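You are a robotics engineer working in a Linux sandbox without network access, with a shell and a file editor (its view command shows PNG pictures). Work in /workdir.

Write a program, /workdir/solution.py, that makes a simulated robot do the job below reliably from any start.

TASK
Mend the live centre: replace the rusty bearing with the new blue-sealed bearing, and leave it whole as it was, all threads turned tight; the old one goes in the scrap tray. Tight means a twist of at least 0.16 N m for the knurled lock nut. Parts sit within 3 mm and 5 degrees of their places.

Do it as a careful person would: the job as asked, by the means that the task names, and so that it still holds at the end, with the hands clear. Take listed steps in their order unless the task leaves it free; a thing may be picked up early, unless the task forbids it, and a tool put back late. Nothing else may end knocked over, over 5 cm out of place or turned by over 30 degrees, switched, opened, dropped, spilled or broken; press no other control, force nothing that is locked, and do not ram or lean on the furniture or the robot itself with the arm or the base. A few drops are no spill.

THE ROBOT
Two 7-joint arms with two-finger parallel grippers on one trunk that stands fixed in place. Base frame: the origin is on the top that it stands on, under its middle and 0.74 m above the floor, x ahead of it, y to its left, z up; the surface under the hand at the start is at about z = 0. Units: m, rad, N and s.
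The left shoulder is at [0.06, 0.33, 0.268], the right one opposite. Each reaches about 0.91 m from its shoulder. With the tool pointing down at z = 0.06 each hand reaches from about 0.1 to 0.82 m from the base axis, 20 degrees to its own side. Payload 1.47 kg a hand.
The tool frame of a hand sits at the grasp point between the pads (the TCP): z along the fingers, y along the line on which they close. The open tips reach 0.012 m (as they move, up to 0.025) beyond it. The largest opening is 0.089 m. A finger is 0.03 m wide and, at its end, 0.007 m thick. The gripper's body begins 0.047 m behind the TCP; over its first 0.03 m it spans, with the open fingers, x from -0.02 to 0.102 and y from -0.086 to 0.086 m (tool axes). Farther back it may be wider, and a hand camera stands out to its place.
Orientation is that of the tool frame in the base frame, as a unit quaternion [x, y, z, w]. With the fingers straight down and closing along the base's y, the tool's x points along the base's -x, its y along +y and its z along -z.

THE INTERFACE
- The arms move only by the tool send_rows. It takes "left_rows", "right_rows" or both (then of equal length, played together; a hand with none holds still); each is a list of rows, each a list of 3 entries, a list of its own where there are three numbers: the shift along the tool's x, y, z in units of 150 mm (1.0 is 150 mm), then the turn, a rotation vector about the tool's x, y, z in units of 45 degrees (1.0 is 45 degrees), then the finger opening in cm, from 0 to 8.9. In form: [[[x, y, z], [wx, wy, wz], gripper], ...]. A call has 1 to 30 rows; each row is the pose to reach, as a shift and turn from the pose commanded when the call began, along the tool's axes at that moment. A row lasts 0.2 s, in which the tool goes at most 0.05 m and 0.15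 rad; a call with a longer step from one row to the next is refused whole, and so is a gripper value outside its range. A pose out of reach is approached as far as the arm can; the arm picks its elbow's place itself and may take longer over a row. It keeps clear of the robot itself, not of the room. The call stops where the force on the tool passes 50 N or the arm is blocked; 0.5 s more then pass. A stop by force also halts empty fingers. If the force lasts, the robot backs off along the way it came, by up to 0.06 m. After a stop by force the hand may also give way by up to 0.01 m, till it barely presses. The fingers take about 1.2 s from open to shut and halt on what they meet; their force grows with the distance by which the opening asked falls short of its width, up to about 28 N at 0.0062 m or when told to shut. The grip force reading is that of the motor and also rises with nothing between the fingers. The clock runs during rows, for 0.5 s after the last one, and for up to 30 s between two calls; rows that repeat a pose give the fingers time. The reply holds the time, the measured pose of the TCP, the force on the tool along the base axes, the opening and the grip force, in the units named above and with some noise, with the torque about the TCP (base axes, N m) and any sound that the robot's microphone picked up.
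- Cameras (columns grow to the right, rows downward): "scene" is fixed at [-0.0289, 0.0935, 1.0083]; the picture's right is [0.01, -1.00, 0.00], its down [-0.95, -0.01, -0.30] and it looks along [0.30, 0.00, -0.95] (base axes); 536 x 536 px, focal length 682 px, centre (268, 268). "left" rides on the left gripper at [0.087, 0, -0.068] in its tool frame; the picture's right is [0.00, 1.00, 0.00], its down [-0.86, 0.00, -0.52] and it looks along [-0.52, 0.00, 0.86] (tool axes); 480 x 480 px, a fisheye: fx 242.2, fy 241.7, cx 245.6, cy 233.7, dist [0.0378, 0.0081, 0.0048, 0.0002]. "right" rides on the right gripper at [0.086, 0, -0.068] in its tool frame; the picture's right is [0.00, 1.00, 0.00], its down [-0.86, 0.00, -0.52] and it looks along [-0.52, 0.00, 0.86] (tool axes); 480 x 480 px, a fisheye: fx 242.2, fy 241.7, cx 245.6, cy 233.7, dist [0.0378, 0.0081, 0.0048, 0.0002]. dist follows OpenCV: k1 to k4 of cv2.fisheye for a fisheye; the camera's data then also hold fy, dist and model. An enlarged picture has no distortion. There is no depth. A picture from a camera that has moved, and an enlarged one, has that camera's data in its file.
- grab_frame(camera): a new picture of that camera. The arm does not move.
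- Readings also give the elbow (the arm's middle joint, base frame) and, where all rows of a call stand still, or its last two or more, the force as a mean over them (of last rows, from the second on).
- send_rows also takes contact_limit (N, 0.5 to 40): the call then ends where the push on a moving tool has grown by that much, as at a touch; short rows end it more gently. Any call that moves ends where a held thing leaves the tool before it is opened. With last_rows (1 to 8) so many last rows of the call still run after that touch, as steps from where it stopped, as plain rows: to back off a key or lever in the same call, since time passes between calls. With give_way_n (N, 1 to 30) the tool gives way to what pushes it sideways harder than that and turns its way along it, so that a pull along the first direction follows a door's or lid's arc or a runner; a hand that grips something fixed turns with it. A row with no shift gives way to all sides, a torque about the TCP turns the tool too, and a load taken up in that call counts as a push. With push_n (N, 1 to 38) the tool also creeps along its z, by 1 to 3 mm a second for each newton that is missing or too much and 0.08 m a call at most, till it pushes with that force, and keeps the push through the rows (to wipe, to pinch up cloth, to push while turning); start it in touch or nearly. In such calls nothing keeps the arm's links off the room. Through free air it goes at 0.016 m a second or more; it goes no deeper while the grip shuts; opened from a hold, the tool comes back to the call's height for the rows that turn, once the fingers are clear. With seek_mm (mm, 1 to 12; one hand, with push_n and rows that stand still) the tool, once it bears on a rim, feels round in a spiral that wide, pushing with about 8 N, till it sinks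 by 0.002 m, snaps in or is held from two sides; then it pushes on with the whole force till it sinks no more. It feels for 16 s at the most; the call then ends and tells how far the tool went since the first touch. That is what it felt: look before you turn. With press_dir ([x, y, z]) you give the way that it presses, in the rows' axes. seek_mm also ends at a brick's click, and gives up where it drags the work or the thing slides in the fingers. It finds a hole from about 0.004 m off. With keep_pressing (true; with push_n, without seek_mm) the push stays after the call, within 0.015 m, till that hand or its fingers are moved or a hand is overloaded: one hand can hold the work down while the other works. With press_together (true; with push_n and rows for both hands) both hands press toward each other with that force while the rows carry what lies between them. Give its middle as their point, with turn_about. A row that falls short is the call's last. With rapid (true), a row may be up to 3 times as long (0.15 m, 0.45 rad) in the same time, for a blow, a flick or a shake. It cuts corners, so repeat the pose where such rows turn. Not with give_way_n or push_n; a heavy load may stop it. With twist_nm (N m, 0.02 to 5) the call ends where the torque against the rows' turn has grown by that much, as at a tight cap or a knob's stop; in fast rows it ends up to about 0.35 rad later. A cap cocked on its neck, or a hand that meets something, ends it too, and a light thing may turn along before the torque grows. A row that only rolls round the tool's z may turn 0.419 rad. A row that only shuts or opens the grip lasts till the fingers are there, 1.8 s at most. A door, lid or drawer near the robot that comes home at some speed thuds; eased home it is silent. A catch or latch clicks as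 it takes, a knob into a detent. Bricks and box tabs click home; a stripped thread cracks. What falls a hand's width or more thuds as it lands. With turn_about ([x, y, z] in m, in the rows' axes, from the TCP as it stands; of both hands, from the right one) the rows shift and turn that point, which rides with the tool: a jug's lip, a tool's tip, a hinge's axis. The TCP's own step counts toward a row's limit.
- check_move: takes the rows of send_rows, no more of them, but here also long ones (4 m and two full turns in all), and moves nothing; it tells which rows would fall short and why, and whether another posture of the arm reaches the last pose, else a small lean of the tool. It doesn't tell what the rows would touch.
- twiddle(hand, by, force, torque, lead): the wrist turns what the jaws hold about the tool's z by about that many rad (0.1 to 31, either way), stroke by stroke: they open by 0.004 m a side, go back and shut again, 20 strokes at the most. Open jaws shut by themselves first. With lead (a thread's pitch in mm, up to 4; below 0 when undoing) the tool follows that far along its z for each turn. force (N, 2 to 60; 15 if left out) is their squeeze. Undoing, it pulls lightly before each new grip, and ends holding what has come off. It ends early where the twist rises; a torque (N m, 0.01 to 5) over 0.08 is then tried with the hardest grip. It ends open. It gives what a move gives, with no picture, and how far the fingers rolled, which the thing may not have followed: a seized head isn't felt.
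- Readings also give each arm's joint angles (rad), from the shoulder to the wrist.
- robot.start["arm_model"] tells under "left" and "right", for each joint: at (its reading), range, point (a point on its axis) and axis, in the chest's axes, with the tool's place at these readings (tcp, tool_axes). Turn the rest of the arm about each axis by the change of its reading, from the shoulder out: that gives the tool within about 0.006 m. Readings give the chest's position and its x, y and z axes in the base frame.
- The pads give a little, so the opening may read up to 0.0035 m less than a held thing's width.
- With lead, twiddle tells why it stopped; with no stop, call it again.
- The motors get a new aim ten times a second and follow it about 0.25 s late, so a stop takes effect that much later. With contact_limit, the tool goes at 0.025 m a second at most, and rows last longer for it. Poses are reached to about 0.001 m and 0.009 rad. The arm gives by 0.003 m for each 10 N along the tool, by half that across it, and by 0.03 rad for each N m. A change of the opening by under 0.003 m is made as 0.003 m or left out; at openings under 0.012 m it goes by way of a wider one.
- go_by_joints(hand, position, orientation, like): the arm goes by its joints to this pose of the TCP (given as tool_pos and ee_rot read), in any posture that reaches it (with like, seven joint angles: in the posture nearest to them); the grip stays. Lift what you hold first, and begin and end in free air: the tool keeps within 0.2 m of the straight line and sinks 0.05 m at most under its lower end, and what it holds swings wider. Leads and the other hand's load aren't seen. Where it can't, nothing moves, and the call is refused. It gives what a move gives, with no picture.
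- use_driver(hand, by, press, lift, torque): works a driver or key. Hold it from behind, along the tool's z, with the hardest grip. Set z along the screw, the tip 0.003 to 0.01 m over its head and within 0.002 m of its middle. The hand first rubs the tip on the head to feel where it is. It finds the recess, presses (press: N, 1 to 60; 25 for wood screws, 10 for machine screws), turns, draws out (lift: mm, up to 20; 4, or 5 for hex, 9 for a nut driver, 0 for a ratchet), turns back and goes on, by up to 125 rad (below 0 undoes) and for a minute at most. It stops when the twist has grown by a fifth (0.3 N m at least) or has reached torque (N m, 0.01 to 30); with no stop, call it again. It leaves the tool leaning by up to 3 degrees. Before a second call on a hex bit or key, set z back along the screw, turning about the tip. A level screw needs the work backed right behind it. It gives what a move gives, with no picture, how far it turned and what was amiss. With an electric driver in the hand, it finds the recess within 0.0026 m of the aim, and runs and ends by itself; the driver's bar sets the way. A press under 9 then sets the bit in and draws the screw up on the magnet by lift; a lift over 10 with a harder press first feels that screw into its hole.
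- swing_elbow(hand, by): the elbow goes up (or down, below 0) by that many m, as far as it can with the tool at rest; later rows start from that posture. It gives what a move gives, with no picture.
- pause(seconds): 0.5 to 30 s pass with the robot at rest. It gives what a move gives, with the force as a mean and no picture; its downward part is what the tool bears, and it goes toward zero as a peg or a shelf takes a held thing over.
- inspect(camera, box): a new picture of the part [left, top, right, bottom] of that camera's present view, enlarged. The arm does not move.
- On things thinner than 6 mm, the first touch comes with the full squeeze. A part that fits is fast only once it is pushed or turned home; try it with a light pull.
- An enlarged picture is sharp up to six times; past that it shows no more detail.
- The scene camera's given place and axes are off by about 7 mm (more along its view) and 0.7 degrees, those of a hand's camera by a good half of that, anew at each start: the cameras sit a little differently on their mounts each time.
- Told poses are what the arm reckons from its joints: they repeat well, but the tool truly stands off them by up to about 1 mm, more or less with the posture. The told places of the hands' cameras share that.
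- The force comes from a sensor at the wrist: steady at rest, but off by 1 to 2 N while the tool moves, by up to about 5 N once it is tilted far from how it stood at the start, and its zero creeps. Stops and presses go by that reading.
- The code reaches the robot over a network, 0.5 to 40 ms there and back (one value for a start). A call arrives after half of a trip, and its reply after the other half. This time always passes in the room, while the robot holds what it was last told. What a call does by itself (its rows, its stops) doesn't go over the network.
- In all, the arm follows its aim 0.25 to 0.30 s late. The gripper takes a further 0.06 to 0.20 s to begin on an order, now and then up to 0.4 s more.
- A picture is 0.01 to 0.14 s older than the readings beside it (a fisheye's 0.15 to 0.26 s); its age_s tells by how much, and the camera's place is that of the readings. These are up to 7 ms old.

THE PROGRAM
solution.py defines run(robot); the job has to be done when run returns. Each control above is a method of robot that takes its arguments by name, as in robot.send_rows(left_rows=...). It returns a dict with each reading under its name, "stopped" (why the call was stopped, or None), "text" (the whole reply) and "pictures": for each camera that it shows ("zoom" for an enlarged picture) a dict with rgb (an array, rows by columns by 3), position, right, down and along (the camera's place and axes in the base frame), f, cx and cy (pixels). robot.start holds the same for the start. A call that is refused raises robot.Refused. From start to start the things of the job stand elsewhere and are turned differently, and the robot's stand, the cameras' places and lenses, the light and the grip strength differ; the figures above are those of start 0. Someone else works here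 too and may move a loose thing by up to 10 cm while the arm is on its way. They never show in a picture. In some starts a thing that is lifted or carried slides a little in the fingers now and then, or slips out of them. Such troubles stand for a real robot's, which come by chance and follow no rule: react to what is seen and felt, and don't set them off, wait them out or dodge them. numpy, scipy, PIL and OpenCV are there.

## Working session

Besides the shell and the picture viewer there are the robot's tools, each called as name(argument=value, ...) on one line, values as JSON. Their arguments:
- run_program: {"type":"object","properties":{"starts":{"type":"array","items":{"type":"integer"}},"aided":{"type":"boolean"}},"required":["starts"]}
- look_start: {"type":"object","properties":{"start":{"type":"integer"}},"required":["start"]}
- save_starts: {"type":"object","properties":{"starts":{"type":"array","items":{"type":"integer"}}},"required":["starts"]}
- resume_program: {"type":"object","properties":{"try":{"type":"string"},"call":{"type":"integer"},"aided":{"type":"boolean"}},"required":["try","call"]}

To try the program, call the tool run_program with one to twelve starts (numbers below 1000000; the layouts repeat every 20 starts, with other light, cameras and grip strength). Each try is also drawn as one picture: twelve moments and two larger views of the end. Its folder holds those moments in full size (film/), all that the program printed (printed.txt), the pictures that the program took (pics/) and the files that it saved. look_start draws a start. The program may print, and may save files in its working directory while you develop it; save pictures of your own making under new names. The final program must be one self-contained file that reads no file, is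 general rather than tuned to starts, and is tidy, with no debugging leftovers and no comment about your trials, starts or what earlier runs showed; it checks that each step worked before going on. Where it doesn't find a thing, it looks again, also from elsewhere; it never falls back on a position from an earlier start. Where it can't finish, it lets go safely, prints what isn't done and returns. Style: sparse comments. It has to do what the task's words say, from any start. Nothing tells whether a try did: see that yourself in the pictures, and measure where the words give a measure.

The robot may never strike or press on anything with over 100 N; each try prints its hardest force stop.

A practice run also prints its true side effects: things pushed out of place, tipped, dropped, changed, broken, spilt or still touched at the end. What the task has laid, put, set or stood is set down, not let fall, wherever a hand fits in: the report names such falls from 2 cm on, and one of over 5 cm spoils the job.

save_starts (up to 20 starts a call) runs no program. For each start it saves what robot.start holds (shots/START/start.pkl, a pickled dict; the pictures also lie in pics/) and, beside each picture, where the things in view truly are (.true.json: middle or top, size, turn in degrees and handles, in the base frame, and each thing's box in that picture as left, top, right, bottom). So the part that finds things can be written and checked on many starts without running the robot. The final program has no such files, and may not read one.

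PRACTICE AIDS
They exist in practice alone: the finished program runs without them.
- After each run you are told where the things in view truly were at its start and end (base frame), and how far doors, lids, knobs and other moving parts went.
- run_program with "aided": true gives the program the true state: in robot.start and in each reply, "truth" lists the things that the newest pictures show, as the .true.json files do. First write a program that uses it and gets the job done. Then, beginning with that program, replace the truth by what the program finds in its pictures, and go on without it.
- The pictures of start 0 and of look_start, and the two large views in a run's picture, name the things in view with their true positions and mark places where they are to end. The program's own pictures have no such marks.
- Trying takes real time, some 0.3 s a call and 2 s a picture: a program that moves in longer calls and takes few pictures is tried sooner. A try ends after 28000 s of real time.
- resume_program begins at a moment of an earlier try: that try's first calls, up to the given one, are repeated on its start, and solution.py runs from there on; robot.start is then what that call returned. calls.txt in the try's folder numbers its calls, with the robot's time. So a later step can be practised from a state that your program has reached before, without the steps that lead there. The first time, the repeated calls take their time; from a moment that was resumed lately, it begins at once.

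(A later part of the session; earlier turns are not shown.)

```bash
cd /workdir; cat dev/build.sh dev/seed.sh; echo ------; cat dev/dbg.py; echo ------; cat dev/x5.py; echo ------; cat dev/x4.py; echo -----; cat dev/t22.py; echo -----; cat dev/t25.py; echo ----; cat dev/t24.py
```

```text
#!/bin/bash
cd /workdir
cat dev/p1.py dev/p2.py dev/p3.py dev/p4.py > dev/clean.py
if [ "$1" = clean ]; then cp dev/clean.py solution.py; else cat dev/clean.py dev/dbg.py $@ > solution.py; fi
python3 -c "import solution" && wc -l solution.py
#!/bin/bash
cd /workdir; echo "$1" > dev/x0.py; dev/build.sh dev/x0.py ${2:-dev/x1.py}
------


# ======== DEBUG TAIL
import functools, pickle, traceback
np.set_printoptions(precision=4, suppress=True, linewidth=200)
TRUE = {}
_print, _LOG = print, []
def print(*a):
    s = ' '.join(str(x) for x in a).replace('array', '').replace('np.float64', '')
    if not _LOG: _LOG.append(open('log.txt', 'w'))
    _LOG[0].write(s + '\n'); _LOG[0].flush()
    if s.startswith(('Trying', 'Giving', 'The ', 'FAIL')): _print(s[:150])
JOB = []
VERBOSE = 1
SAVE = 0
_T0 = time.time()
def _key(name):
    if 'valve' in name: return name
    for k in ('cone', 'blue', 'rusty', 'spacer', 'nut', 'tray', 'leaflet'):
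        if k in name: return k
    return 'red' if 'bearing' in name else name
def _absorb(reply):
    for t in reply.get('truth', []) or []:
        if 'centre' in t: TRUE[_key(t['name'])] = dict(t, clock=JOB[0].link.readings['clock'] if JOB else 0)
_call = Link.__call__
def _logged(self, control, **a):
    if time.time() - _T0 > 5400: raise SystemExit('real time')
    try: r = _call(self, control, **a)
    except self.robot.Refused as e:
        self.calls_left += 1
        print('      REFUSED', control, e); raise
    _absorb(r)
    if SAVE and control in ('grab_frame', 'inspect'):
        pickle.dump(dict(pictures=r['pictures'], truth=r.get('truth'), pose=JOB[0].arm.pose(), mount=JOB[0].arm.mount, things=[(t.base, t.frame) for t in JOB[0].things],
                         stack=[JOB[0].things.index(t) for t in JOB[0].stack]), open('shot_%d.pkl' % (1500 - self.calls_left), 'wb'))
    n = 1500 - self.calls_left
    if control in ('send_rows', 'go_by_joints') and (VERBOSE or r['stopped']):
        h = a.get('hand') or ('left' if 'left_rows' in a else 'right')
        R = Rotation.from_quat(r[h + '_ee_rot']).as_matrix()
        print('      #%d %.1f %s%s p=%s yaw=%.0f tilt=%.1f F=%s Tz=%.3f w=%.4f %s %s' % (n, r['clock'], control[:4], len(a.get(h + '_rows', [])) or '', r[h + '_tool_pos'],
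              np.degrees(np.arctan2(R[1, 0], R[0, 0])), np.degrees(np.arccos(min(1, -R[2, 2]))), r[h + '_wrist_force'], r[h + '_ft_torque'][2], r[h + '_grip_width'],
              {k: v for k, v in a.items() if k in ('contact_limit', 'twist_nm', 'push_n', 'seek_mm')} or '', (r['stopped'] or '')[:60]))
    if control == 'check_move' and 'every row is in reach' not in r['text']: print('      CHECK', r['text'][:300])
    for line in r['text'].split('\n'):
        if any(w in line.lower() for w in ('sound', 'heard', 'thud', 'crack', 'click', 'microphone')): print('      SOUND', line)
    return r
Link.__call__ = _logged
def _cmp(thing):
    t = TRUE.get(_key(thing.name))
    if t is None or thing.base is None: return ''
    return 'est %s true %s tilt %s z %s @%.0f err %s' % (thing.base, t['centre'], t['tilt'], t['foot_top_z'], t['clock'], np.round((thing.solid()[0] - t['centre']) * 1000, 1))
def _wrap(cls, name, after=None):
    f = getattr(cls, name)
    @functools.wraps(f)
    def g(self, *a, **k):
        th = a[0] if a and isinstance(a[0], (Part, Box)) else None
        if after is None: print('>>', name, th.name if th else '', 't=%.0f' % JOB[0].link.readings['clock'], '#%d' % (1500 - JOB[0].link.calls_left))
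        r = f(self, *a, **k)
        if after: after(self, r, th, a)
        return r
    setattr(cls, name, g)
_init = Job.__init__
def _newinit(self, robot):
    _init(self, robot); JOB[:] = [self]; _absorb(robot.start)
Job.__init__ = _newinit
for _n in ('pull_off', 'pick_up', 'park', 'scrap', 'fit_on', 'unscrew', 'screw_on', 'recover', 'centre', 'hunt', 'put_by'): _wrap(Job, _n)
_wrap(Job, 'spot', lambda s, r, th, a: a[3] > 0.03 and print('   spot', th.name, r, _cmp(th)))
_wrap(Job, 'confirm', lambda s, r, th, a: print('   confirm', th.name, r, _cmp(th)))
_wrap(Job, 'examine', lambda s, r, th, a: print('   examine', th.name, r, a[1], _cmp(th), th.frame[:, 2] if r else ''))
_search = search
def search(views, thing, others, middle, reach, step, votes=1, fallen=False):
    t0 = time.time(); r = _search(views, thing, others, middle, reach, step, votes, fallen)
    if fallen:
        print('   search', thing.name, len(views), 'views', reach, '%.1fs' % (time.time() - t0), [('%.2f' % s, b + thing.height / 2 * f[:, 2], f[:, 2].round(2)) for s, b, f in r])
        pickle.dump(dict(views=[(v.picture, v.tool, v.bench) for v in views], mount=JOB[0].arm.mount, thing=JOB[0].things.index(thing), things=[(t.base, t.frame) for t in JOB[0].things],
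                         args=(middle, reach, step, votes, fallen), truth=TRUE.get(_key(thing.name))), open('search_%d.pkl' % (1500 - JOB[0].link.calls_left), 'wb'))
    elif reach < 0.03: print('   score', thing.name, ['%.2f' % s for s, b, f in r])
    return r
_fit = fit
def fit(*a):
    r = _fit(*a); print('   share %.2f' % r[1]); return r
def _cal(s, r, th, a):
    print('   calibrated', s.arm.name, r, s.arm.mount, _cmp(s.cone), 'walls', [(w.round(2), round(o - w @ s.plate.base, 2)) for w, o in s.room.walls])
    s.room.gap(np.zeros((1, 3)))
    h = ((s.room.field < 0) * np.arange(1, s.room.free.shape[2] + 1)).max(2)
    cv2.imwrite('room.png', cv2.resize(cv2.applyColorMap((h[::-1, ::-1] * 9).astype(np.uint8), cv2.COLORMAP_JET), None, fx=4, fy=4, interpolation=0))
_wrap(Job, 'calibrate', _cal)
_wrap(Pilot, 'hover', lambda s, r, th, a: print('   hover', s.arm.name, s.arm.pos, 'strain %.2f' % s.cost(a[0][r], a[1][r], a[3], s.things), 'q', s.arm.read('joint angles')))

_wrap(Job, 'fit_mount', lambda s, r, th, a: print('   mount', r, s.arm.mount, s.plate.base))
_wrap(Job, 'feel_for', lambda s, r, th, a: print('   felt', th.name, r, '%.1f mm over its seat' % (1000 * (th.base[2] - th.seat))))
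def save_state(j):
    a = j.arm
    d = dict(things=[(t.base, t.frame) for t in j.things], stack=[j.things.index(t) for t in j.stack], arm=a.name,
             arms=[(b.mount, b.pos, b.rot, b.opening, b.held and j.things.index(b.held), b.grip) for b in j.arms],
             v2=1, free=np.packbits(j.room.free), walls=j.room.walls, mid=j.room.cells[0, 0, 0] + 0.6, model=j.link.readings['arm_model'], left=j.link.calls_left, centred=j.centred,
             readings={k: v for k, v in j.link.readings.items() if k != 'pictures'})
    pickle.dump(d, open('state_%d.pkl' % (1500 - j.link.calls_left), 'wb'))
def load_state(robot, f):
    d = pickle.load(open(f, 'rb'))
    class Shim:
        start = dict(d['readings'], **robot.start)
        def __getattr__(s, k): return getattr(robot, k)
    j = Job(Shim()); j.link.calls_left = d['left']
    for t, (b, fr) in zip(j.things, d['things']): t.base, t.frame = b, fr
    j.stack = [j.things[k] for k in d['stack']]
    for b, (m, p, r, o, h, g) in zip(j.arms, d['arms']): b.mount, b.pos, b.rot, b.opening, b.held, b.grip = m, p, r, o, h and j.things[h], g and (g[0], g[1][:, 2] if g[1].ndim == 2 else g[1])
    j.arm, idle = sorted(j.arms, key=lambda b: b.name != d['arm'])
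    j.room = Room(d['mid'], j.arms); j.room.free = np.unpackbits(d['free'])[:j.room.free.size].reshape(j.room.free.shape) > 0; j.room.walls = [(w, o - 0.08 * (not d.get('v2'))) for w, o in d['walls']]
    j.pilot = Pilot(j.arm, idle, j.room, j.things); j.zooms = []; j.centred = d.get('centred', False)
    return j
def peek(j, tag=''):
    j.arm.look(); a = j.arm
    if a.held:
        pos, rot = a.pose(); t = TRUE.get(_key(a.held.name))
        mid = pos + rot @ (a.grip[0] + a.grip[1] * a.held.height / 2)
        print('   PEEK', tag, a.held.name, 'true-expected (tool axes, mm)', np.round(rot.T @ (t['centre'] - mid) * 1000, 1), 'tilt', t['tilt'], 'z', t['foot_top_z'], '@%.0f' % t['clock'])
_fetch = Job.fetch
def _newfetch(self, part):
    save_state(self); _fetch(self, part); save_state(self)
Job.fetch = _newfetch
_hover = Pilot.hover
def _newhover(self, *a, **k):
    r = _hover(self, *a, **k)
    if self.arm.held and 'truth' in self.arm.link.readings: peek(JOB[0])
    return r
Pilot.hover = _newhover
------

# ======== practice only: lets parts fall on the way, to exercise the recovery
import os
_rng = np.random.default_rng(int.from_bytes(os.urandom(4), 'little'))
_ARMED, _COUNT = [False], {}
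_fetch2 = Job.fetch
def _armfetch(self, part):
    _fetch2(self, part)
    _COUNT[part] = _COUNT.get(part, 0)
    _ARMED[0] = _rng.random() < PDROP.get(_key(part.name), 0.5) and _COUNT[part] < 2
Job.fetch = _armfetch
_swing = Arm.swing
def _dropswing(self, pos, rot):
    far = np.linalg.norm((pos - self.pos)[:2])
    if self.held and _ARMED[0] and far > 0.03:
        _ARMED[0] = False; _COUNT[self.held] += 1
        count = int(np.linalg.norm(pos - self.pos) / 0.025) + 1
        way = Rotation.from_matrix(rot @ self.rot.T).as_rotvec()
        way *= min(1, 0.12 * count / (np.linalg.norm(way) + 1e-9)) * _rng.uniform()
        k = _rng.integers(count + 1)
        poses = [(self.pos + min(1, (i + 1) / count) * (pos - self.pos), turn(min(1, (i + 1) / count) * way) @ self.rot, 0.0 if i < k else 2 * self.held.radius + 0.003) for i in range(min(k + 2, 30))]
        print('The test lets the', self.held.name, 'fall at', k, 'of', count, poses[-1][0].round(3))
        self.follow(poses)
        self.still(3, 0.0)
    return _swing(self, pos, rot)
Arm.swing = _dropswing
_hunt2 = Job.hunt
def _saidhunt(self, thing):
    _hunt2(self, thing)
    t = TRUE.get(_key(thing.name))
    print('The hunt ends: %s at %s tilt %.0f true %s' % (thing.name, thing.solid()[0].round(3), np.degrees(np.arccos(min(1, thing.frame[2, 2]))), t and (t['centre'], t['tilt'])))
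Job.hunt = _saidhunt
------
def run(robot):
    j = load_state(robot, '/workdir/runs/%s/state_%d.pkl' % (RUN, K))
    steps = list(j.steps())[FIRST:LAST]
    try:
        while steps:
            steps[0][1](); steps.pop(0)
        print('The steps are done.')
    except (Trouble, Mishap, robot.Refused) as trouble:
        print(f'Giving up: {trouble}.')
    j.withdraw()
-----
import sys,os
sys.path.insert(0,'/workdir'); os.chdir('/tmp')
exec(open('/workdir/dev/clean.py').read()+open('/workdir/dev/dbg.py').read())
print=_print
class R:
    start={}
    Refused=Exception
j=load_state(R(),'/workdir/runs/%s/state_%s.pkl'%tuple(sys.argv[1:3]))
arm=j.arm; pilot=j.pilot
print('at',arm.pos,arm.read('joint angles'),arm.held and arm.held.name,[ (t.name,t.base) for t in j.things]); print('walls',j.room.walls)
def blame(joints,opening,spare=()):
    middles,radii=arm.spheres(joints,opening)
    things=[t for t in j.things if t.base is not None and t not in (arm.held,*spare)]
    obs={'other':pilot.other.gap(middles),**{t.name:t.gap(middles) for t in things},**{'solid%d'%k:distance(middles,s) for k,s in enumerate(j.room.solids)},
         **{'wall%d'%k:o-middles@w for k,(w,o) in enumerate(j.room.walls)}}
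    room=j.room.gap(middles); obs['cells']=np.where(room<np.min([v for k,v in obs.items() if k[:4] in('soli','wall')],0)-1e-9,room,9)
    out=[]
    for k,v in obs.items():
        for s in np.nonzero(v-radii<0.01)[0]: out.append('%s:s%d:%.0f'%(k,s,1000*(v[s]-radii[s])))
    return ' '.join(out)+' effort %.1f'%arm.effort(joints)
def hover(self, places, rots, lift, opening, extra=0.0, spare=()):
    behind = places - lift * rots[:, :, 2]
    joints = arm.posture(behind, rots)
    a,b=self.cost(places, rots, opening, spare), self.strain(joints, opening, spare)
    cost = a+b + extra
    cost = cost + 0.1 * np.nan_to_num(abs(joints - arm.read('joint angles')).max(-1))
    ex=extra+0*cost
    for k in np.argsort(cost)[:int(sys.argv[4]) if len(sys.argv)>4 else 6]:
        print('%.2f (%.1f %.1f %.1f)'%(cost[k],a[k],b[k],ex[k]),places[k],'pitch %.2f'%np.arcsin(rots[k][2,0]),joints[k].round(2),'|',blame(arm.posture(places[k],rots[k]),opening,spare))
    k=np.argmin(cost); pos,rot=behind[k],rots[k]
    for height in (0, 0.17, 0.2, 0.25, 0.33, 0.42):
        stops = [(np.append(at[:2], height), axes) for at, axes in ((arm.pos, arm.rot), (pos, rot)) if at[2] < height - 0.01] + [(pos, rot)]
        js = [arm.read('joint angles'), *[arm.posture(*stop) for stop in stops]]
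        path = np.concatenate([np.linspace(*leg, 30) for leg in zip(js, js[1:])])
        strain = self.strain(path, arm.opening)
        print(height,'max %.2f mean %.2f'%(strain.max(),strain.mean()),np.argmax(strain),blame(path[np.argmax(strain)],arm.opening))
    sys.exit()
Pilot.hover=hover
exec(sys.argv[3])
-----
import sys; sys.argv.append('x')
exec(open('/workdir/dev/t14.py').read().split("if __name__")[0])
for f in sorted(glob.glob('/workdir/runs/%s/search_*.pkl'%sys.argv[1]),key=lambda f:(f.split('search_')[0],int(f.split('_')[-1][:-4]))):
    d=pickle.load(open(f,'rb'))
    if d['thing']!=3 or d['args'][1]>0.1: continue
    d,views,thing,others=load(f)
    t=d.get('truth')
    al=search(views,thing,others,d['args'][0],0.051,0.0015,4,True)[:2]
    fmt=lambda L:[('%.2f'%s,(b+thing.height/2*fr[:,2]).round(3).tolist(),fr[:,2].round(2).tolist()) for s,b,fr in L]
    print(f[14:-4],len(views),fmt(al),'T',t and (t['centre'],t['tilt']))
----
import sys; sys.argv.append('x')
exec(open('/workdir/dev/t14.py').read().split("if __name__")[0])
for f in sorted(glob.glob('/workdir/runs/%s/search_*.pkl'%sys.argv[1]),key=lambda f:(f.split('search_')[0],int(f.split('_')[-1][:-4]))):
    d,views,thing,others=load(f)
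    if d['args'][1]>0.1 or not thing.squat: continue
    t=d.get('truth')
    al=search(views,thing,others,*d['args'])[:1]
    if not al or al[0][0]>0.7: continue
    if t and np.linalg.norm(t['centre']-d['args'][0])>0.04: 
        p=polish(views,4,thing,*al[0][1:])
        if p[0]>0.42: print(f[14:],thing.name,'FALSE? %.2f %.2f'%(al[0][0],p[0]),d['args'][0],t['centre'])
        continue
    al.append(polish(views,4,thing,*al[0][1:]))
    fmt=lambda L:[('%.2f'%s,(b+thing.height/2*fr[:,2]).round(3).tolist(),int(np.degrees(np.arccos(min(1,fr[2,2]))))) for s,b,fr in L]
    print(f[14:],thing.name,len(views),fmt(al),'T',t and (t['centre'],t['tilt']))
```

```bash
cd /workdir; for f in p1 p2 p3 p4; do cp dev/$f.py dev/${f}_v4.py; done; ls runs/031_start132 | head -30; tail -30 runs/031_start132/log.txt | cut -c1-220
```

```text
calls.txt
film
film.png
log.txt
pics
printed.txt
room.png
solution.py
state_31.pkl
state_37.pkl
   spot blue bearing True est [0.1847 0.0717 0.    ] true [0.186, 0.07, 0.006] tilt 0 z [0.0, 0.012] @32 err [-1.3  1.7  0. ]
   calibrated right None [-0.0072  0.0009  0.0063 -0.0026 -0.0035  0.0047] est [ 0.2097 -0.0896  0.032 ] true [0.21, -0.09, 0.076] tilt 0 z [0.032, 0.121] @32 err [-0.3  0.4  0.5] walls [(([-0.,  1.,  0.]), (0.69)), (([ 
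>> put_by cone head t=32 #31
>> pull_off cone head t=32 #31
      #32 35.5 send1 p=[0.2176, -0.0914, 0.1703] yaw=-72 tilt=0.0 F=[0.1, -0.1, 0.0] Tz=0.000 w=0.0680  
      #33 36.4 go_b p=[0.2095, -0.0899, 0.1623] yaw=-68 tilt=0.0 F=[0.2, -0.1, 0.0] Tz=-0.010 w=0.0680  
   hover right [ 0.2097 -0.0896  0.162 ] strain 0.00 q [ 0.963 -0.586  0.051  2.765  0.033  0.963  2.164]
      #35 42.3 send27 p=[0.2092, -0.0899, 0.0819] yaw=-68 tilt=0.0 F=[0.1, 0.0, 0.0] Tz=0.000 w=0.0680 {'contact_limit': 5} 
      #36 43.9 send2 p=[0.2093, -0.0898, 0.0819] yaw=-68 tilt=0.1 F=[0.1, -0.1, 0.3] Tz=-0.010 w=0.0520  
      #37 47.8 send17 p=[0.2094, -0.0893, 0.162] yaw=-68 tilt=0.0 F=[0.1, 0.0, -6.3] Tz=-0.010 w=0.0520  
>> park cone head t=48 #37
The test lets the cone head fall at 3 of 11 [0.253 0.015 0.162]
      #38 50.3 send5 p=[0.2533, 0.0156, 0.162] yaw=-76 tilt=0.3 F=[0.1, -0.1, 0.1] Tz=0.010 w=0.0547  
      #39 52.2 send3 p=[0.2533, 0.0155, 0.1619] yaw=-76 tilt=0.2 F=[0.1, 0.1, 0.0] Tz=0.000 w=0.0000  
Trying again: the cone head has slipped out.
>> recover cone head t=52 #39
      #40 53.9 send1 p=[0.2533, 0.0155, 0.1618] yaw=-76 tilt=0.2 F=[0.1, 0.0, 0.1] Tz=0.000 w=0.0677  
      #41 55.3 send4 p=[0.2531, 0.0152, 0.2147] yaw=-76 tilt=0.3 F=[0.0, -0.1, -0.2] Tz=-0.010 w=0.0677  
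      #42 56.8 send1 p=[0.2532, 0.0154, 0.2144] yaw=-76 tilt=0.2 F=[0.0, -0.1, -0.2] Tz=-0.010 w=0.0245  
      #43 58.0 go_b p=[0.2092, -0.0902, 0.2144] yaw=-90 tilt=0.2 F=[0.1, 0.0, -0.2] Tz=-0.010 w=0.0245  
   hover right [ 0.2097 -0.0896  0.2142] strain 0.00 q [ 0.958 -0.656  0.047  2.653  0.035  1.147  2.555]
      #45 64.4 send29 p=[0.21, -0.0898, 0.128] yaw=-90 tilt=0.2 F=[0.1, 0.0, 0.1] Tz=0.000 w=0.0245 {'contact_limit': 5} 
      #46 66.1 send6 p=[0.2095, -0.0899, 0.2143] yaw=-90 tilt=0.1 F=[0.1, 0.0, -0.2] Tz=-0.010 w=0.0245  
   felt cone head False -5.7 mm over its seat
>> hunt cone head t=66 #46
      #47 67.8 go_b p=[0.3027, -0.0712, 0.2998] yaw=-60 tilt=0.1 F=[-0.1, -0.3, -0.3] Tz=0.010 w=0.0245  
      #50 70.1 go_b p=[0.3534, 0.0156, 0.3] yaw=0 tilt=0.1 F=[-0.1, -0.1, 0.0] Tz=0.010 w=0.0245  
      #53 72.2 go_b p=[0.303, 0.1026, 0.2999] yaw=60 tilt=0.3 F=[0.0, -0.2, -0.2] Tz=-0.010 w=0.0245  
      #56 74.5 go_b p=[0.203, 0.1022, 0.2997] yaw=120 tilt=0.1 F=[-0.1, -0.2, -0.1] Tz=0.000 w=0.0245  
      #59 76.7 go_b p=[0.1534, 0.0147, 0.3001] yaw=-180 tilt=0.3 F=[-0.1, -0.2, 0.1] Tz=-0.010 w=0.0245  
```

```bash
cd /workdir; grep -n "" runs/031_start174/log.txt | sed -n '/>> park lock nut/,$p' | cut -c1-250 | head -90; cat runs/031_start174/printed.txt | tail -30 | cut -c1-250
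```

```text
98:>> park lock nut t=172 #87
99:The test lets the lock nut fall at 0 of 6 [ 0.102 -0.073  0.14 ]
100:      #88 174.2 send2 p=[0.1021, -0.0737, 0.1396] yaw=63 tilt=0.1 F=[0.1, 0.2, -0.1] Tz=0.010 w=0.0328  
101:      #89 176.2 send3 p=[0.1021, -0.0736, 0.1396] yaw=63 tilt=0.1 F=[0.0, 0.1, -0.1] Tz=0.010 w=0.0000  
102:Trying again: the lock nut has slipped out.
103:>> recover lock nut t=176 #89
104:      #90 177.7 send1 p=[0.1021, -0.0736, 0.1395] yaw=63 tilt=0.1 F=[0.1, 0.2, 0.0] Tz=0.010 w=0.0460  
105:      #91 178.4 send1 p=[0.1021, -0.0733, 0.1505] yaw=63 tilt=0.1 F=[0.2, 0.2, -0.2] Tz=0.000 w=0.0460  
106:      #92 179.8 send1 p=[0.1021, -0.0731, 0.1505] yaw=63 tilt=0.1 F=[0.1, 0.3, -0.1] Tz=-0.010 w=0.0240  
107:      #93 180.9 go_b p=[0.1018, -0.073, 0.2499] yaw=63 tilt=0.3 F=[-0.2, 0.2, -0.3] Tz=0.010 w=0.0240  
108:      #94 184.4 go_b p=[0.1421, -0.0561, 0.25] yaw=-90 tilt=0.2 F=[0.0, 0.4, 0.1] Tz=0.010 w=0.0240  
109:      #95 185.6 go_b p=[0.1422, -0.0563, 0.1503] yaw=-90 tilt=0.0 F=[0.2, 0.2, 0.3] Tz=0.010 w=0.0240  
110:   hover right [ 0.1416 -0.0565  0.1505] strain 2.53 q [ 1.218 -0.553  0.061  2.779  0.04   0.915  2.812]
111:      #97 188.2 send14 p=[0.1416, -0.0564, 0.1261] yaw=-90 tilt=0.2 F=[0.1, -0.3, 1.2] Tz=0.020 w=0.0240 {'contact_limit': 5} stopped in row 10 (right hand): the force on the tool change
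112:      #98 189.1 send2 p=[0.1414, -0.0564, 0.1502] yaw=-90 tilt=0.3 F=[0.2, 0.4, 0.0] Tz=-0.010 w=0.0240  
113:   felt lock nut True 11.1 mm over its seat
114:>> put_by lock nut t=189 #98
115:>> unscrew  t=189 #98
116:      #99 190.4 send1 p=[0.1414, -0.0563, 0.1501] yaw=-90 tilt=0.2 F=[0.4, 0.4, 0.1] Tz=0.000 w=0.0440  
117:      #100 191.4 go_b p=[0.1416, -0.0563, 0.2005] yaw=-90 tilt=0.3 F=[0.1, 0.1, 0.3] Tz=0.000 w=0.0440  
118:      #101 192.2 go_b p=[0.1418, -0.0563, 0.2004] yaw=-90 tilt=0.2 F=[0.4, 0.3, 0.2] Tz=0.000 w=0.0440  
119:      #102 193.1 go_b p=[0.1416, -0.0568, 0.1392] yaw=-90 tilt=0.1 F=[0.5, 0.7, 0.1] Tz=0.010 w=0.0440  
120:   hover right [ 0.1416 -0.0565  0.1395] strain 2.96 q [ 1.222 -0.531  0.063  2.8    0.038  0.873  2.822]
121:      #104 195.3 send8 p=[0.1419, -0.0564, 0.1157] yaw=-90 tilt=0.2 F=[-0.1, 0.2, 0.5] Tz=0.000 w=0.0440 {'contact_limit': 5} 
122:      #105 196.8 send2 p=[0.1415, -0.0565, 0.1158] yaw=-90 tilt=0.0 F=[-2.0, -0.2, 1.0] Tz=0.000 w=0.0295  
123:      #106 202.2 send24 p=[0.1415, -0.0565, 0.1188] yaw=53 tilt=0.2 F=[0.2, 0.7, -0.6] Tz=0.000 w=0.0288  
124:      #107 203.9 send6 p=[0.1417, -0.0565, 0.1314] yaw=53 tilt=0.2 F=[0.0, 0.1, -0.4] Tz=0.010 w=0.0288 {'contact_limit': 6} 
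125:   share 0.81
126:   mount 0.8093734794009516 [-0.0016  0.0008  0.0031  0.0011  0.0071  0.0045] [ 0.1416 -0.0565  0.    ]
127:      #108 204.9 send1 p=[0.1415, -0.0567, 0.1398] yaw=53 tilt=0.2 F=[0.3, 0.3, -0.4] Tz=0.000 w=0.0288  
128:>> park lock nut t=205 #108
129:The test lets the lock nut fall at 1 of 6 [ 0.082 -0.081  0.14 ]
130:      #109 206.4 send3 p=[0.0821, -0.0813, 0.14] yaw=58 tilt=0.1 F=[0.1, 0.1, 0.4] Tz=-0.010 w=0.0325  
131:      SOUND heard: thud
132:      #110 208.1 send3 p=[0.0821, -0.0815, 0.1398] yaw=58 tilt=0.3 F=[0.6, 0.1, -0.2] Tz=0.000 w=0.0000  
133:Trying again: the lock nut has slipped out.
134:>> recover lock nut t=208 #110
135:      #111 210.1 send1 p=[0.0821, -0.0815, 0.1398] yaw=58 tilt=0.3 F=[0.4, 0.1, -0.1] Tz=0.000 w=0.0452  
136:      #112 210.8 send1 p=[0.0819, -0.0816, 0.1508] yaw=58 tilt=0.1 F=[0.2, 0.5, 0.1] Tz=0.000 w=0.0452  
137:      #113 211.9 send1 p=[0.0819, -0.0817, 0.1507] yaw=58 tilt=0.2 F=[0.2, 0.3, -0.1] Tz=0.000 w=0.0240  
138:      #114 213.1 go_b p=[0.0824, -0.0811, 0.2499] yaw=58 tilt=0.1 F=[0.0, -0.2, 0.1] Tz=0.010 w=0.0240  
139:      #115 216.4 go_b p=[0.1418, -0.0564, 0.2502] yaw=-90 tilt=0.2 F=[0.1, 0.3, 0.2] Tz=0.000 w=0.0240  
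140:      #116 217.6 go_b p=[0.1422, -0.0566, 0.1504] yaw=-90 tilt=0.2 F=[0.3, 0.4, 0.3] Tz=0.020 w=0.0240  
141:   hover right [ 0.1416 -0.0565  0.1505] strain 2.53 q [ 1.22  -0.552  0.061  2.779  0.038  0.916  2.82 ]
142:      #118 220.9 send14 p=[0.1423, -0.0562, 0.109] yaw=-90 tilt=0.1 F=[0.0, 0.3, 0.3] Tz=0.010 w=0.0240 {'contact_limit': 5} 
143:      #119 222.1 send3 p=[0.1418, -0.0567, 0.151] yaw=-90 tilt=0.2 F=[0.3, 0.5, 0.2] Tz=0.010 w=0.0240  
144:   felt lock nut False -6.0 mm over its seat
145:>> hunt lock nut t=222 #119
146:      #120 223.6 go_b p=[0.132, -0.1684, 0.2999] yaw=-60 tilt=0.4 F=[0.2, 0.2, 0.2] Tz=0.010 w=0.0240  
147:      #123 226.0 go_b p=[0.1818, -0.0813, 0.3003] yaw=0 tilt=0.1 F=[0.0, 0.2, 0.3] Tz=0.020 w=0.0240  
148:      #126 228.1 go_b p=[0.1317, 0.0053, 0.3003] yaw=60 tilt=0.1 F=[0.7, 0.5, 0.3] Tz=0.000 w=0.0240  
149:      #129 230.1 go_b p=[0.0317, 0.0054, 0.3003] yaw=120 tilt=0.1 F=[0.0, 0.1, 0.2] Tz=0.020 w=0.0240  
150:      #132 231.7 go_b p=[0.0321, 0.0054, 0.4205] yaw=120 tilt=0.2 F=[0.0, -0.1, 0.3] Tz=0.010 w=0.0240  
151:      #133 233.7 go_b p=[-0.0185, -0.0815, 0.4194] yaw=180 tilt=0.2 F=[0.4, -0.1, 0.0] Tz=0.010 w=0.0240  
152:      #134 234.9 go_b p=[-0.0185, -0.0809, 0.3] yaw=180 tilt=0.2 F=[0.1, 0.1, 0.3] Tz=0.010 w=0.0240  
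153:      #137 237.4 go_b p=[0.0317, -0.1686, 0.3] yaw=-120 tilt=0.3 F=[0.2, 0.3, 0.6] Tz=0.010 w=0.0240  
154:   search lock nut 6 views 0.55 13.7s [('0.86', ([ 0.1036, -0.0753,  0.0288]), ([0.71, 0.71, 0.  ])), ('0.57', ([ 0.0896, -0.0033,  0.0148]), ([0., 1., 0.])), ('0.51', ([-0.0884, -0.0013,  0.0148]), ([0.38, 0.92, 0.  ])), ('0.51', ([ 0.1336, -0.0
155:   search lock nut 6 views 0.18 2.0s [('0.83', ([ 0.1016, -0.0693,  0.0205]), ([0., 0., 1.])), ('0.47', ([ 0.1256, -0.0413,  0.0302]), ([ 0.84, -0.35,  0.41])), ('0.27', ([-0.0244, -0.0013,  0.0148]), ([0., 1., 0.])), ('0.25', ([ 0.0376, -0.0193,
156:      #140 249.9 go_b p=[0.0643, -0.1435, 0.2201] yaw=-120 tilt=0.1 F=[0.1, -0.1, 0.0] Tz=0.000 w=0.0240  
157:      #143 252.4 go_b p=[0.0246, -0.0753, 0.2202] yaw=-180 tilt=0.2 F=[0.4, 0.2, 0.4] Tz=0.020 w=0.0240  
158:      #146 254.3 go_b p=[0.0249, -0.0752, 0.4198] yaw=-180 tilt=0.2 F=[0.1, 0.1, -0.4] Tz=0.020 w=0.0240  
159:      #147 256.0 go_b p=[0.0639, -0.007, 0.4198] yaw=120 tilt=0.0 F=[0.1, -0.4, 0.1] Tz=0.010 w=0.0240  
160:      #148 257.4 go_b p=[0.0644, -0.0076, 0.22] yaw=120 tilt=0.1 F=[0.2, 0.2, 0.0] Tz=0.020 w=0.0240  
161:      #151 258.7 go_b p=[0.0642, -0.007, 0.2504] yaw=120 tilt=0.1 F=[0.1, 0.1, 0.3] Tz=0.010 w=0.0240  
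162:      #152 262.5 go_b p=[0.1436, -0.1437, 0.25] yaw=-60 tilt=0.1 F=[-0.2, 0.2, 0.1] Tz=0.010 w=0.0240  
163:      #153 263.4 go_b p=[0.1425, -0.1431, 0.2194] yaw=-60 tilt=0.1 F=[0.1, 0.4, 0.2] Tz=0.030 w=0.0240  
164:   search lock nut 4 views 0.02 0.6s [('0.70', ([ 0.1016, -0.0713,  0.0205]), ([0., 0., 1.]))]
165:   examine lock nut True [ 0.1036 -0.0753  0.0288] est [ 0.1016 -0.0713  0.014 ] true [0.101, -0.072, 0.021] tilt 0 z [0.014, 0.027] @263 err [ 0.6  0.7 -0.5] [0. 0. 1.]
166:The hunt ends: lock nut at [ 0.102 -0.071  0.02 ] tilt 0 true ([0.101, -0.072, 0.021], 0)
167:>> put_by lock nut t=263 #155
168:>> pick_up lock nut t=263 #155
169:      #156 265.2 send1 p=[0.1427, -0.1432, 0.2196] yaw=-60 tilt=0.1 F=[0.1, 0.4, 0.3] Tz=0.020 w=0.0480  
170:      #157 266.9 go_b p=[0.0915, -0.0669, 0.1536] yaw=-22 tilt=0.3 F=[-0.2, 0.7, -0.3] Tz=0.010 w=0.0480  
171:   hover right [ 0.0914 -0.0671  0.1535] strain 1.33 q [ 1.417 -0.649  0.037  2.829  0.024  0.965  1.824]
172:   score lock nut ['0.86']
173:   score lock nut ['0.84']
174:   share 0.64
175:   confirm lock nut True est [ 0.1019 -0.072   0.014 ] true [0.101, -0.072, 0.021] tilt 0 z [0.014, 0.027] @267 err [ 0.9  0.  -0.5]
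176:      #161 268.9 go_b p=[0.1019, -0.0723, 0.1536] yaw=0 tilt=0.3 F=[0.1, 0.2, 0.0] Tz=0.010 w=0.0480  
177:   hover right [ 0.1019 -0.072   0.1535] strain 2.33 q [ 1.417 -0.672 -0.005  2.845 -0.007  0.969  1.417]
178:      #163 270.1 send3 p=[0.1022, -0.0728, 0.0832] yaw=-0 tilt=0.3 F=[-0.2, 0.4, 0.4] Tz=0.020 w=0.0480  
179:      #164 273.6 send15 p=[0.1021, -0.0715, 0.0414] yaw=-0 tilt=0.2 F=[0.1, 0.3, 0.5] Tz=0.010 w=0.0480 {'contact_limit': 5} 
180:      #165 275.2 send2 p=[0.1021, -0.0716, 0.0414] yaw=-0 tilt=0.2 F=[0.2, 0.3, 0.7] Tz=0.010 w=0.0293  
181:      #166 277.3 send8 p=[0.1021, -0.0716, 0.1536] yaw=-0 tilt=0.2 F=[0.4, 0.2, -0.9] Tz=0.000 w=0.0293  
182:>> park lock nut t=277 #166
183:      #167 278.7 go_b p=[0.1019, -0.0721, 0.1997] yaw=-0 tilt=0.2 F=[0.1, 0.2, -0.8] Tz=0.010 w=0.0293  
184:      REFUSED go_by_joints it found no way there; nothing moved
185:      #169 279.6 send2 p=[0.0899, -0.0325, 0.2146] yaw=4 tilt=0.2 F=[0.3, 0.1, -0.7] Tz=0.020 w=0.0293  
186:      #170 280.6 send2 p=[0.0742, 0.0081, 0.2239] yaw=8 tilt=0.4 F=[0.0, 0.5, -0.5] Tz=0.010 w=0.0293  
187:      #171 281.5 send2 p=[0.0547, 0.0497, 0.227] yaw=12 tilt=0.2 F=[0.3, 0.3, -0.4] Tz=0.010 w=0.0293  
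The test lets the lock nut fall at 0 of 6 [ 0.102 -0.073  0.14 ]
Trying again: the lock nut has slipped out.
The test lets the lock nut fall at 1 of 6 [ 0.082 -0.081  0.14 ]
Trying again: the lock nut has slipped out.
The hunt ends: lock nut at [ 0.102 -0.071  0.02 ] tilt 0 true ([0.101, -0.072, 0.021], 0)
Trying again: the hand cannot get there.
Trying again: the hand cannot get there.
Trying again: the hand cannot get there.
Trying again: the hand cannot get there.
Trying again: the hand cannot get there.
Trying again: the hand cannot get there.
Trying again: the hand cannot get there.
Giving up: the red bearing could not be handled. Not done: take off the red bearing; take off the spacer; put the rusty bearing in the scrap tray; fit
```

View /workdir/runs/031_start174/film.png

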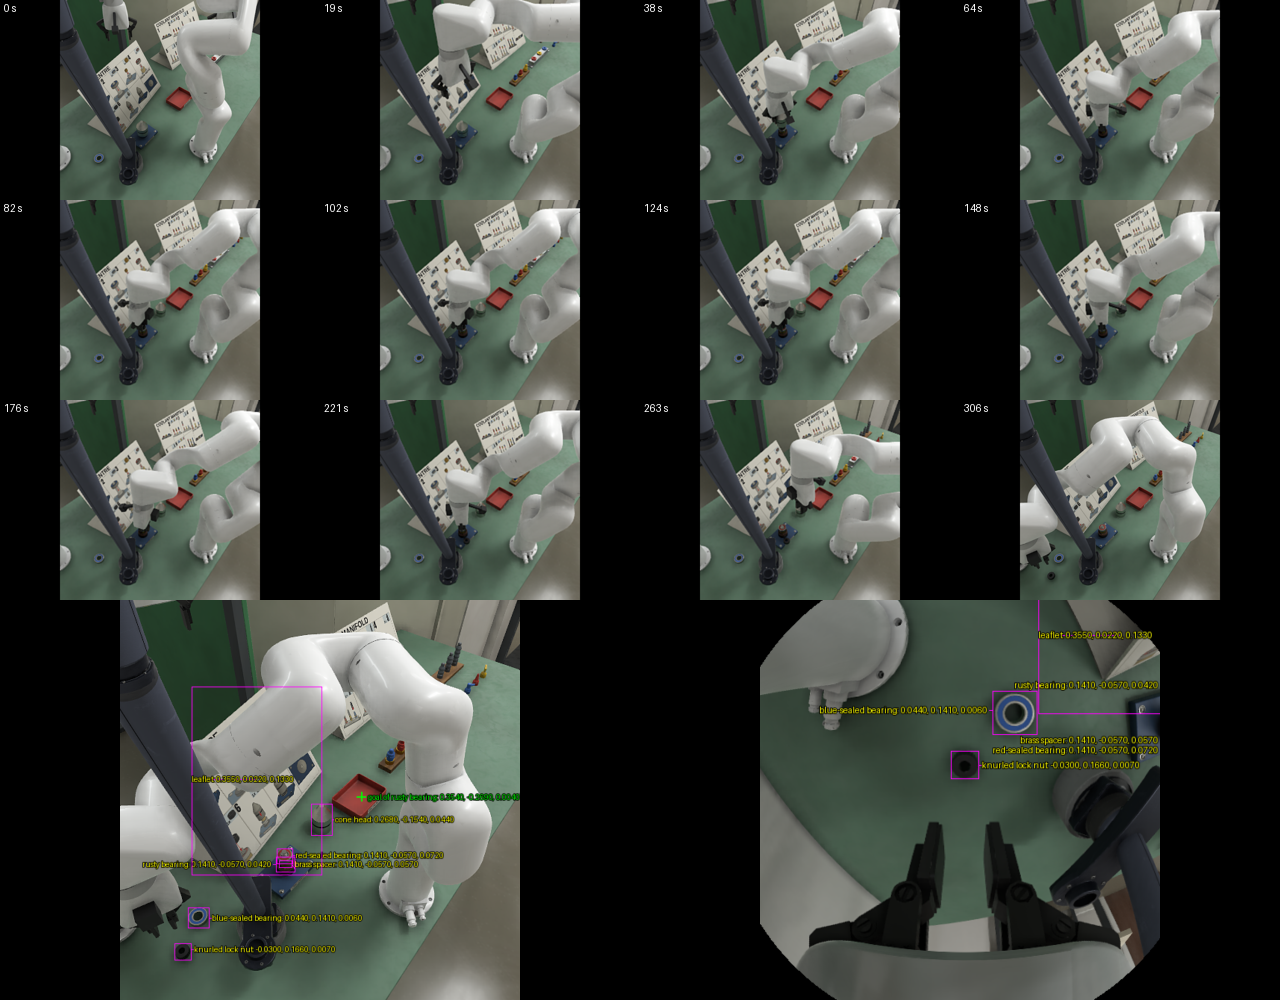

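```bash
cd /workdir; sed -n '187,225p' runs/031_start174/log.txt | cut -c1-330; python3 dev/t22.py 031_start174 166 "j.park(j.nut)" 25 | cut -c1-260
```

```text
      #171 281.5 send2 p=[0.0547, 0.0497, 0.227] yaw=12 tilt=0.2 F=[0.3, 0.3, -0.4] Tz=0.010 w=0.0293  
      #172 282.4 send2 p=[0.0309, 0.0905, 0.2248] yaw=15 tilt=0.3 F=[0.1, -0.2, -0.2] Tz=0.020 w=0.0293  
      #173 283.4 send2 p=[0.0027, 0.1299, 0.2157] yaw=19 tilt=0.3 F=[0.2, 0.1, -0.4] Tz=0.010 w=0.0293  
      #174 284.5 send2 p=[-0.0278, 0.1643, 0.201] yaw=22 tilt=0.2 F=[0.3, 0.0, -0.5] Tz=0.010 w=0.0293  
      #175 285.8 go_b p=[-0.0287, 0.1655, 0.1391] yaw=22 tilt=0.2 F=[0.1, 0.2, -0.3] Tz=0.010 w=0.0293  
   hover right [-0.0288  0.1657  0.1395] strain 2.08 q [1.737 0.215 0.01  2.042 0.    0.887 1.356]
   PEEK  lock nut true-expected (tool axes, mm) [-1.3 -0.1  0.1] tilt 0 z [0.112, 0.125] @286
      #178 287.2 send3 p=[-0.0289, 0.1659, 0.0527] yaw=22 tilt=0.1 F=[0.3, 0.1, 0.1] Tz=0.010 w=0.0293  
      #179 290.0 send11 p=[-0.029, 0.166, 0.0273] yaw=22 tilt=0.1 F=[0.1, 0.5, 0.6] Tz=0.030 w=0.0293 {'contact_limit': 4} stopped in row 11 (right hand): the force on the tool change
      #180 291.3 send2 p=[-0.029, 0.166, 0.0272] yaw=22 tilt=0.1 F=[0.1, 0.1, 0.4] Tz=0.020 w=0.0432  
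      #181 293.4 send8 p=[-0.0286, 0.1655, 0.14] yaw=22 tilt=0.1 F=[0.3, 0.3, -0.2] Tz=0.010 w=0.0432  
>> put_by red bearing t=293 #181
>> pull_off red bearing t=293 #181
      #182 294.4 send1 p=[-0.0286, 0.1656, 0.1394] yaw=22 tilt=0.1 F=[0.3, 0.0, 0.0] Tz=0.020 w=0.0512  
      REFUSED go_by_joints it found no way there; nothing moved
      CHECK right hand would fall short: row 2, 3, 4, 5, 6 (row 2: the arm would meet the other arm; short by 0.009 m and 0.0 rad; no clear posture reaches the last pose from here; it does with the tool turned by [0.244, 0.105, 0.0] rad about the base axes)
      REFUSED go_by_joints it found no way there; nothing moved
      CHECK right hand would fall short: row 1, 2, 3, 4, 5, 6 (row 1: the arm would meet the other arm; short by 0.007 m and 0.0 rad; no clear posture reaches the last pose from here; it does with the tool turned by [0.244, 0.105, 0.0] rad about the base axes)
      REFUSED go_by_joints it found no way there; nothing moved
      CHECK right hand would fall short: row 2, 3, 4, 5, 6 (row 2: the arm would meet the other arm; short by 0.009 m and 0.0 rad; no clear posture reaches the last pose from here; it does with the tool turned by [0.244, 0.105, 0.0] rad about the base axes)
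      REFUSED go_by_joints it found no way there; nothing moved
      CHECK right hand would fall short: row 2, 3, 4, 5, 6 (row 2: the arm would meet the other arm; short by 0.009 m and 0.0 rad; no clear posture reaches the last pose from here; it does with the tool turned by [0.244, 0.105, 0.0] rad about the base axes)
      REFUSED go_by_joints it found no way there; nothing moved
      CHECK right hand would fall short: row 2, 3, 4, 5, 6 (row 2: the arm would meet the other arm; short by 0.009 m and 0.0 rad; no clear posture reaches the last pose from here; it does with the tool turned by [0.244, 0.105, 0.0] rad about the base axes)
      REFUSED go_by_joints it found no way there; nothing moved
      CHECK right hand would fall short: row 2, 3, 4, 5, 6 (row 2: the arm would meet the other arm; short by 0.009 m and 0.0 rad; no clear posture reaches the last pose from here; it does with the tool turned by [0.244, 0.105, 0.0] rad about the base axes)
      REFUSED go_by_joints it found no way there; nothing moved
      CHECK right hand would fall short: row 2, 3, 4, 5, 6 (row 2: the arm would meet the other arm; short by 0.009 m and 0.0 rad; no clear posture reaches the last pose from here; it does with the tool turned by [0.244, 0.105, 0.0] rad about the base axes)
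      REFUSED go_by_joints it found no way there; nothing moved
      CHECK right hand would fall short: row 2, 3, 4, 5, 6 (row 2: the arm would meet the other arm; short by 0.009 m and 0.0 rad; no clear posture reaches the last pose from here; it does with the tool turned by [0.244, 0.105, 0.0] rad about the base axes)
      REFUSED go_by_joints it found no way there; nothing moved
      CHECK right hand would fall short: row 2, 3, 4, 5, 6 (row 2: the arm would meet the other arm; short by 0.009 m and 0.0 rad; no clear posture reaches the last pose from here; it does with the tool turned by [0.244, 0.105, 0.0] rad about the base axes)
Trying again: the hand cannot get there.
>> recover red bearing t=294 #191
      #192 295.8 send1 p=[-0.0285, 0.166, 0.1491] yaw=22 tilt=0.2 F=[0.4, 0.3, 0.2] Tz=0.000 w=0.0512  
      #193 296.9 send1 p=[-0.0285, 0.166, 0.1491] yaw=22 tilt=0.2 F=[0.4, 0.2, 0.3] Tz=0.000 w=0.0245  
      REFUSED go_by_joints it found no way there; nothing moved
      CHECK right hand would fall short: row 1, 2, 3, 4, 5, 6 (row 1: the arm would meet the other arm; short by 0.004 m and 0.0 rad; no clear posture reaches the last pose from here; it does with the tool turned by [0.244, 0.105, 0.0] rad about the base axes)
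      REFUSED go_by_joints it found no way there; nothing moved
at [ 0.1019 -0.072   0.1535] [ 1.403 -0.67   0.009  2.841  0.003  0.969  1.41 ] lock nut [('plate', array([ 0.1416, -0.0565,  0.    ])), ('scrap tray', array([ 0.3506, -0.2677,  0.    ])), ('spindle', array([ 0.1416, -0.0565,  0.    ])), ('cone head', array([ 
walls [(array([-0.7079,  0.7063,  0.    ]), np.float64(0.4046054798606086)), (array([ 0.7079, -0.7063, -0.    ]), np.float64(1.4051608898223202)), (array([ 0.7063,  0.7079, -0.    ]), np.float64(0.510205159968732))]
>> park lock nut t=277 #166
16.90 (2.1 0.0 14.7) [-0.0288  0.1657  0.0275] pitch 0.00 [1.75 0.21 0.   2.04 0.   0.89 1.36] | solid1:s18:-2 effort 0.0
16.90 (2.1 0.0 14.7) [-0.0288  0.1657  0.0275] pitch 0.00 [1.75 0.21 0.   2.04 0.   0.89 2.14] | solid1:s18:-2 effort 0.0
16.90 (2.1 0.0 14.7) [-0.0288  0.1657  0.0275] pitch 0.00 [1.75 0.21 0.   2.04 0.   0.89 1.75] | solid1:s18:-2 effort 0.0
16.92 (2.1 0.0 14.7) [-0.0288  0.1657  0.0275] pitch 0.00 [1.75 0.21 0.   2.04 0.   0.89 2.53] | solid1:s18:-2 effort 0.0
16.97 (2.1 0.0 14.7) [-0.0288  0.1657  0.0275] pitch 0.00 [ 1.75  0.21  0.    2.04  0.    0.89 -0.22] | solid1:s18:-2 effort 0.0
17.00 (2.1 0.0 14.7) [-0.0288  0.1657  0.0275] pitch 0.00 [1.75 0.21 0.   2.04 0.   0.89 0.18] | blue bearing:s2:9 solid1:s18:-2 effort 0.0
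17.01 (2.1 0.0 14.7) [-0.0288  0.1657  0.0275] pitch 0.00 [ 1.75  0.21  0.    2.04  0.    0.89 -0.61] | solid1:s18:-2 effort 0.0
17.05 (2.1 0.0 14.7) [-0.0288  0.1657  0.0275] pitch 0.00 [ 1.75  0.21  0.    2.04  0.    0.89 -1.  ] | solid1:s18:-2 effort 0.0
17.06 (2.1 0.0 14.7) [-0.0288  0.1657  0.0275] pitch 0.00 [1.75 0.21 0.   2.04 0.   0.89 2.93] | solid1:s18:-2 effort 0.0
17.09 (2.1 0.0 14.7) [-0.0288  0.1657  0.0275] pitch 0.00 [ 1.75  0.21  0.    2.04  0.    0.89 -1.39] | solid1:s18:-2 effort 0.0
17.13 (2.1 0.0 14.7) [-0.0288  0.1657  0.0275] pitch 0.00 [ 1.75  0.21  0.    2.04  0.    0.89 -1.79] | solid1:s18:-2 effort 0.0
17.19 (2.1 0.0 14.7) [-0.0288  0.1657  0.0275] pitch 0.00 [ 1.75  0.21  0.    2.04  0.    0.89 -2.18] | solid1:s18:-2 effort 0.0
17.23 (2.1 0.0 14.7) [-0.0288  0.1657  0.0275] pitch 0.00 [ 1.75  0.21  0.    2.04  0.    0.89 -2.57] | solid1:s18:-2 effort 0.0
18.03 (2.5 0.4 14.7) [-0.0288  0.1657  0.0275] pitch 0.00 [ 1.75  0.21  0.    2.04  0.    0.89 -2.96] | blue bearing:s3:9 solid1:s18:-2 effort 0.4
19.06 (2.1 2.1 14.7) [-0.0288  0.1657  0.0275] pitch 0.00 [1.75 0.21 0.   2.04 0.   0.89 0.96] | solid1:s18:-2 effort 0.0
21.82 (2.1 4.8 14.7) [-0.0288  0.1657  0.0275] pitch 0.00 [1.75 0.21 0.   2.04 0.   0.89 0.57] | solid1:s18:-2 solid3:s12:10 effort 0.0
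28.71 (4.5 0.0 24.2) [ 0.0215 -0.1062  0.0275] pitch 0.00 [ 1.74 -0.82 -0.    2.96  0.    1.    2.13] | solid6:s18:-7 effort 0.8
28.74 (4.5 0.0 24.2) [ 0.0215 -0.1062  0.0275] pitch 0.00 [ 1.74 -0.82 -0.    2.96  0.    1.    2.53] | solid6:s18:-7 effort 0.8
28.78 (4.6 0.0 24.2) [ 0.0215 -0.1062  0.0275] pitch 0.00 [ 1.74 -0.82 -0.    2.96  0.    1.    1.74] | solid0:s5:9 solid6:s18:-7 effort 0.8
28.83 (4.5 0.0 24.2) [ 0.0215 -0.1062  0.0275] pitch 0.00 [ 1.74 -0.82 -0.    2.96  0.    1.    2.92] | solid6:s18:-7 effort 0.9
28.87 (4.5 0.0 24.2) [ 0.0215 -0.1062  0.0275] pitch 0.00 [ 1.74 -0.82 -0.    2.96  0.    1.   -1.01] | solid6:s18:-7 effort 0.8
28.99 (4.5 0.0 24.2) [ 0.0215 -0.1062  0.0275] pitch 0.00 [ 1.74 -0.82 -0.    2.96  0.    1.   -2.19] | solid6:s18:-7 effort 0.8
29.03 (4.6 0.0 24.2) [ 0.0215 -0.1062  0.0275] pitch 0.00 [ 1.74 -0.82 -0.    2.96  0.    1.   -1.4 ] | solid0:s8:9 solid6:s18:-7 effort 0.8
29.03 (4.5 0.0 24.2) [ 0.0215 -0.1062  0.0275] pitch 0.00 [ 1.74 -0.82 -0.    2.96  0.    1.   -2.58] | solid6:s18:-7 effort 0.8
29.08 (4.6 0.0 24.2) [ 0.0215 -0.1062  0.0275] pitch 0.00 [ 1.74 -0.82 -0.    2.96  0.    1.   -1.79] | solid0:s8:9 solid6:s18:-7 effort 0.8
0 max 28.77 mean 10.85 17 cells:s11:-2 cells:s12:-40 effort 0.0
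0.17 max 29.29 mean 3.64 47 cells:s11:5 cells:s12:-42 effort 0.0
0.2 max 4.45 mean 1.22 47 cells:s12:-9 effort 0.0
0.25 max 15.99 mean 2.48 59 other:s11:1 other:s12:-26 effort 0.0
0.33 max 31.76 mean 6.24 70 other:s7:2 other:s11:-9 other:s12:-39 other:s15:8 other:s16:8 effort 0.0
0.42 max 70.77 mean 13.75 74 other:s7:-8 other:s11:-24 other:s12:-56 other:s14:-1 other:s15:-4 other:s16:-4 effort 0.0
```

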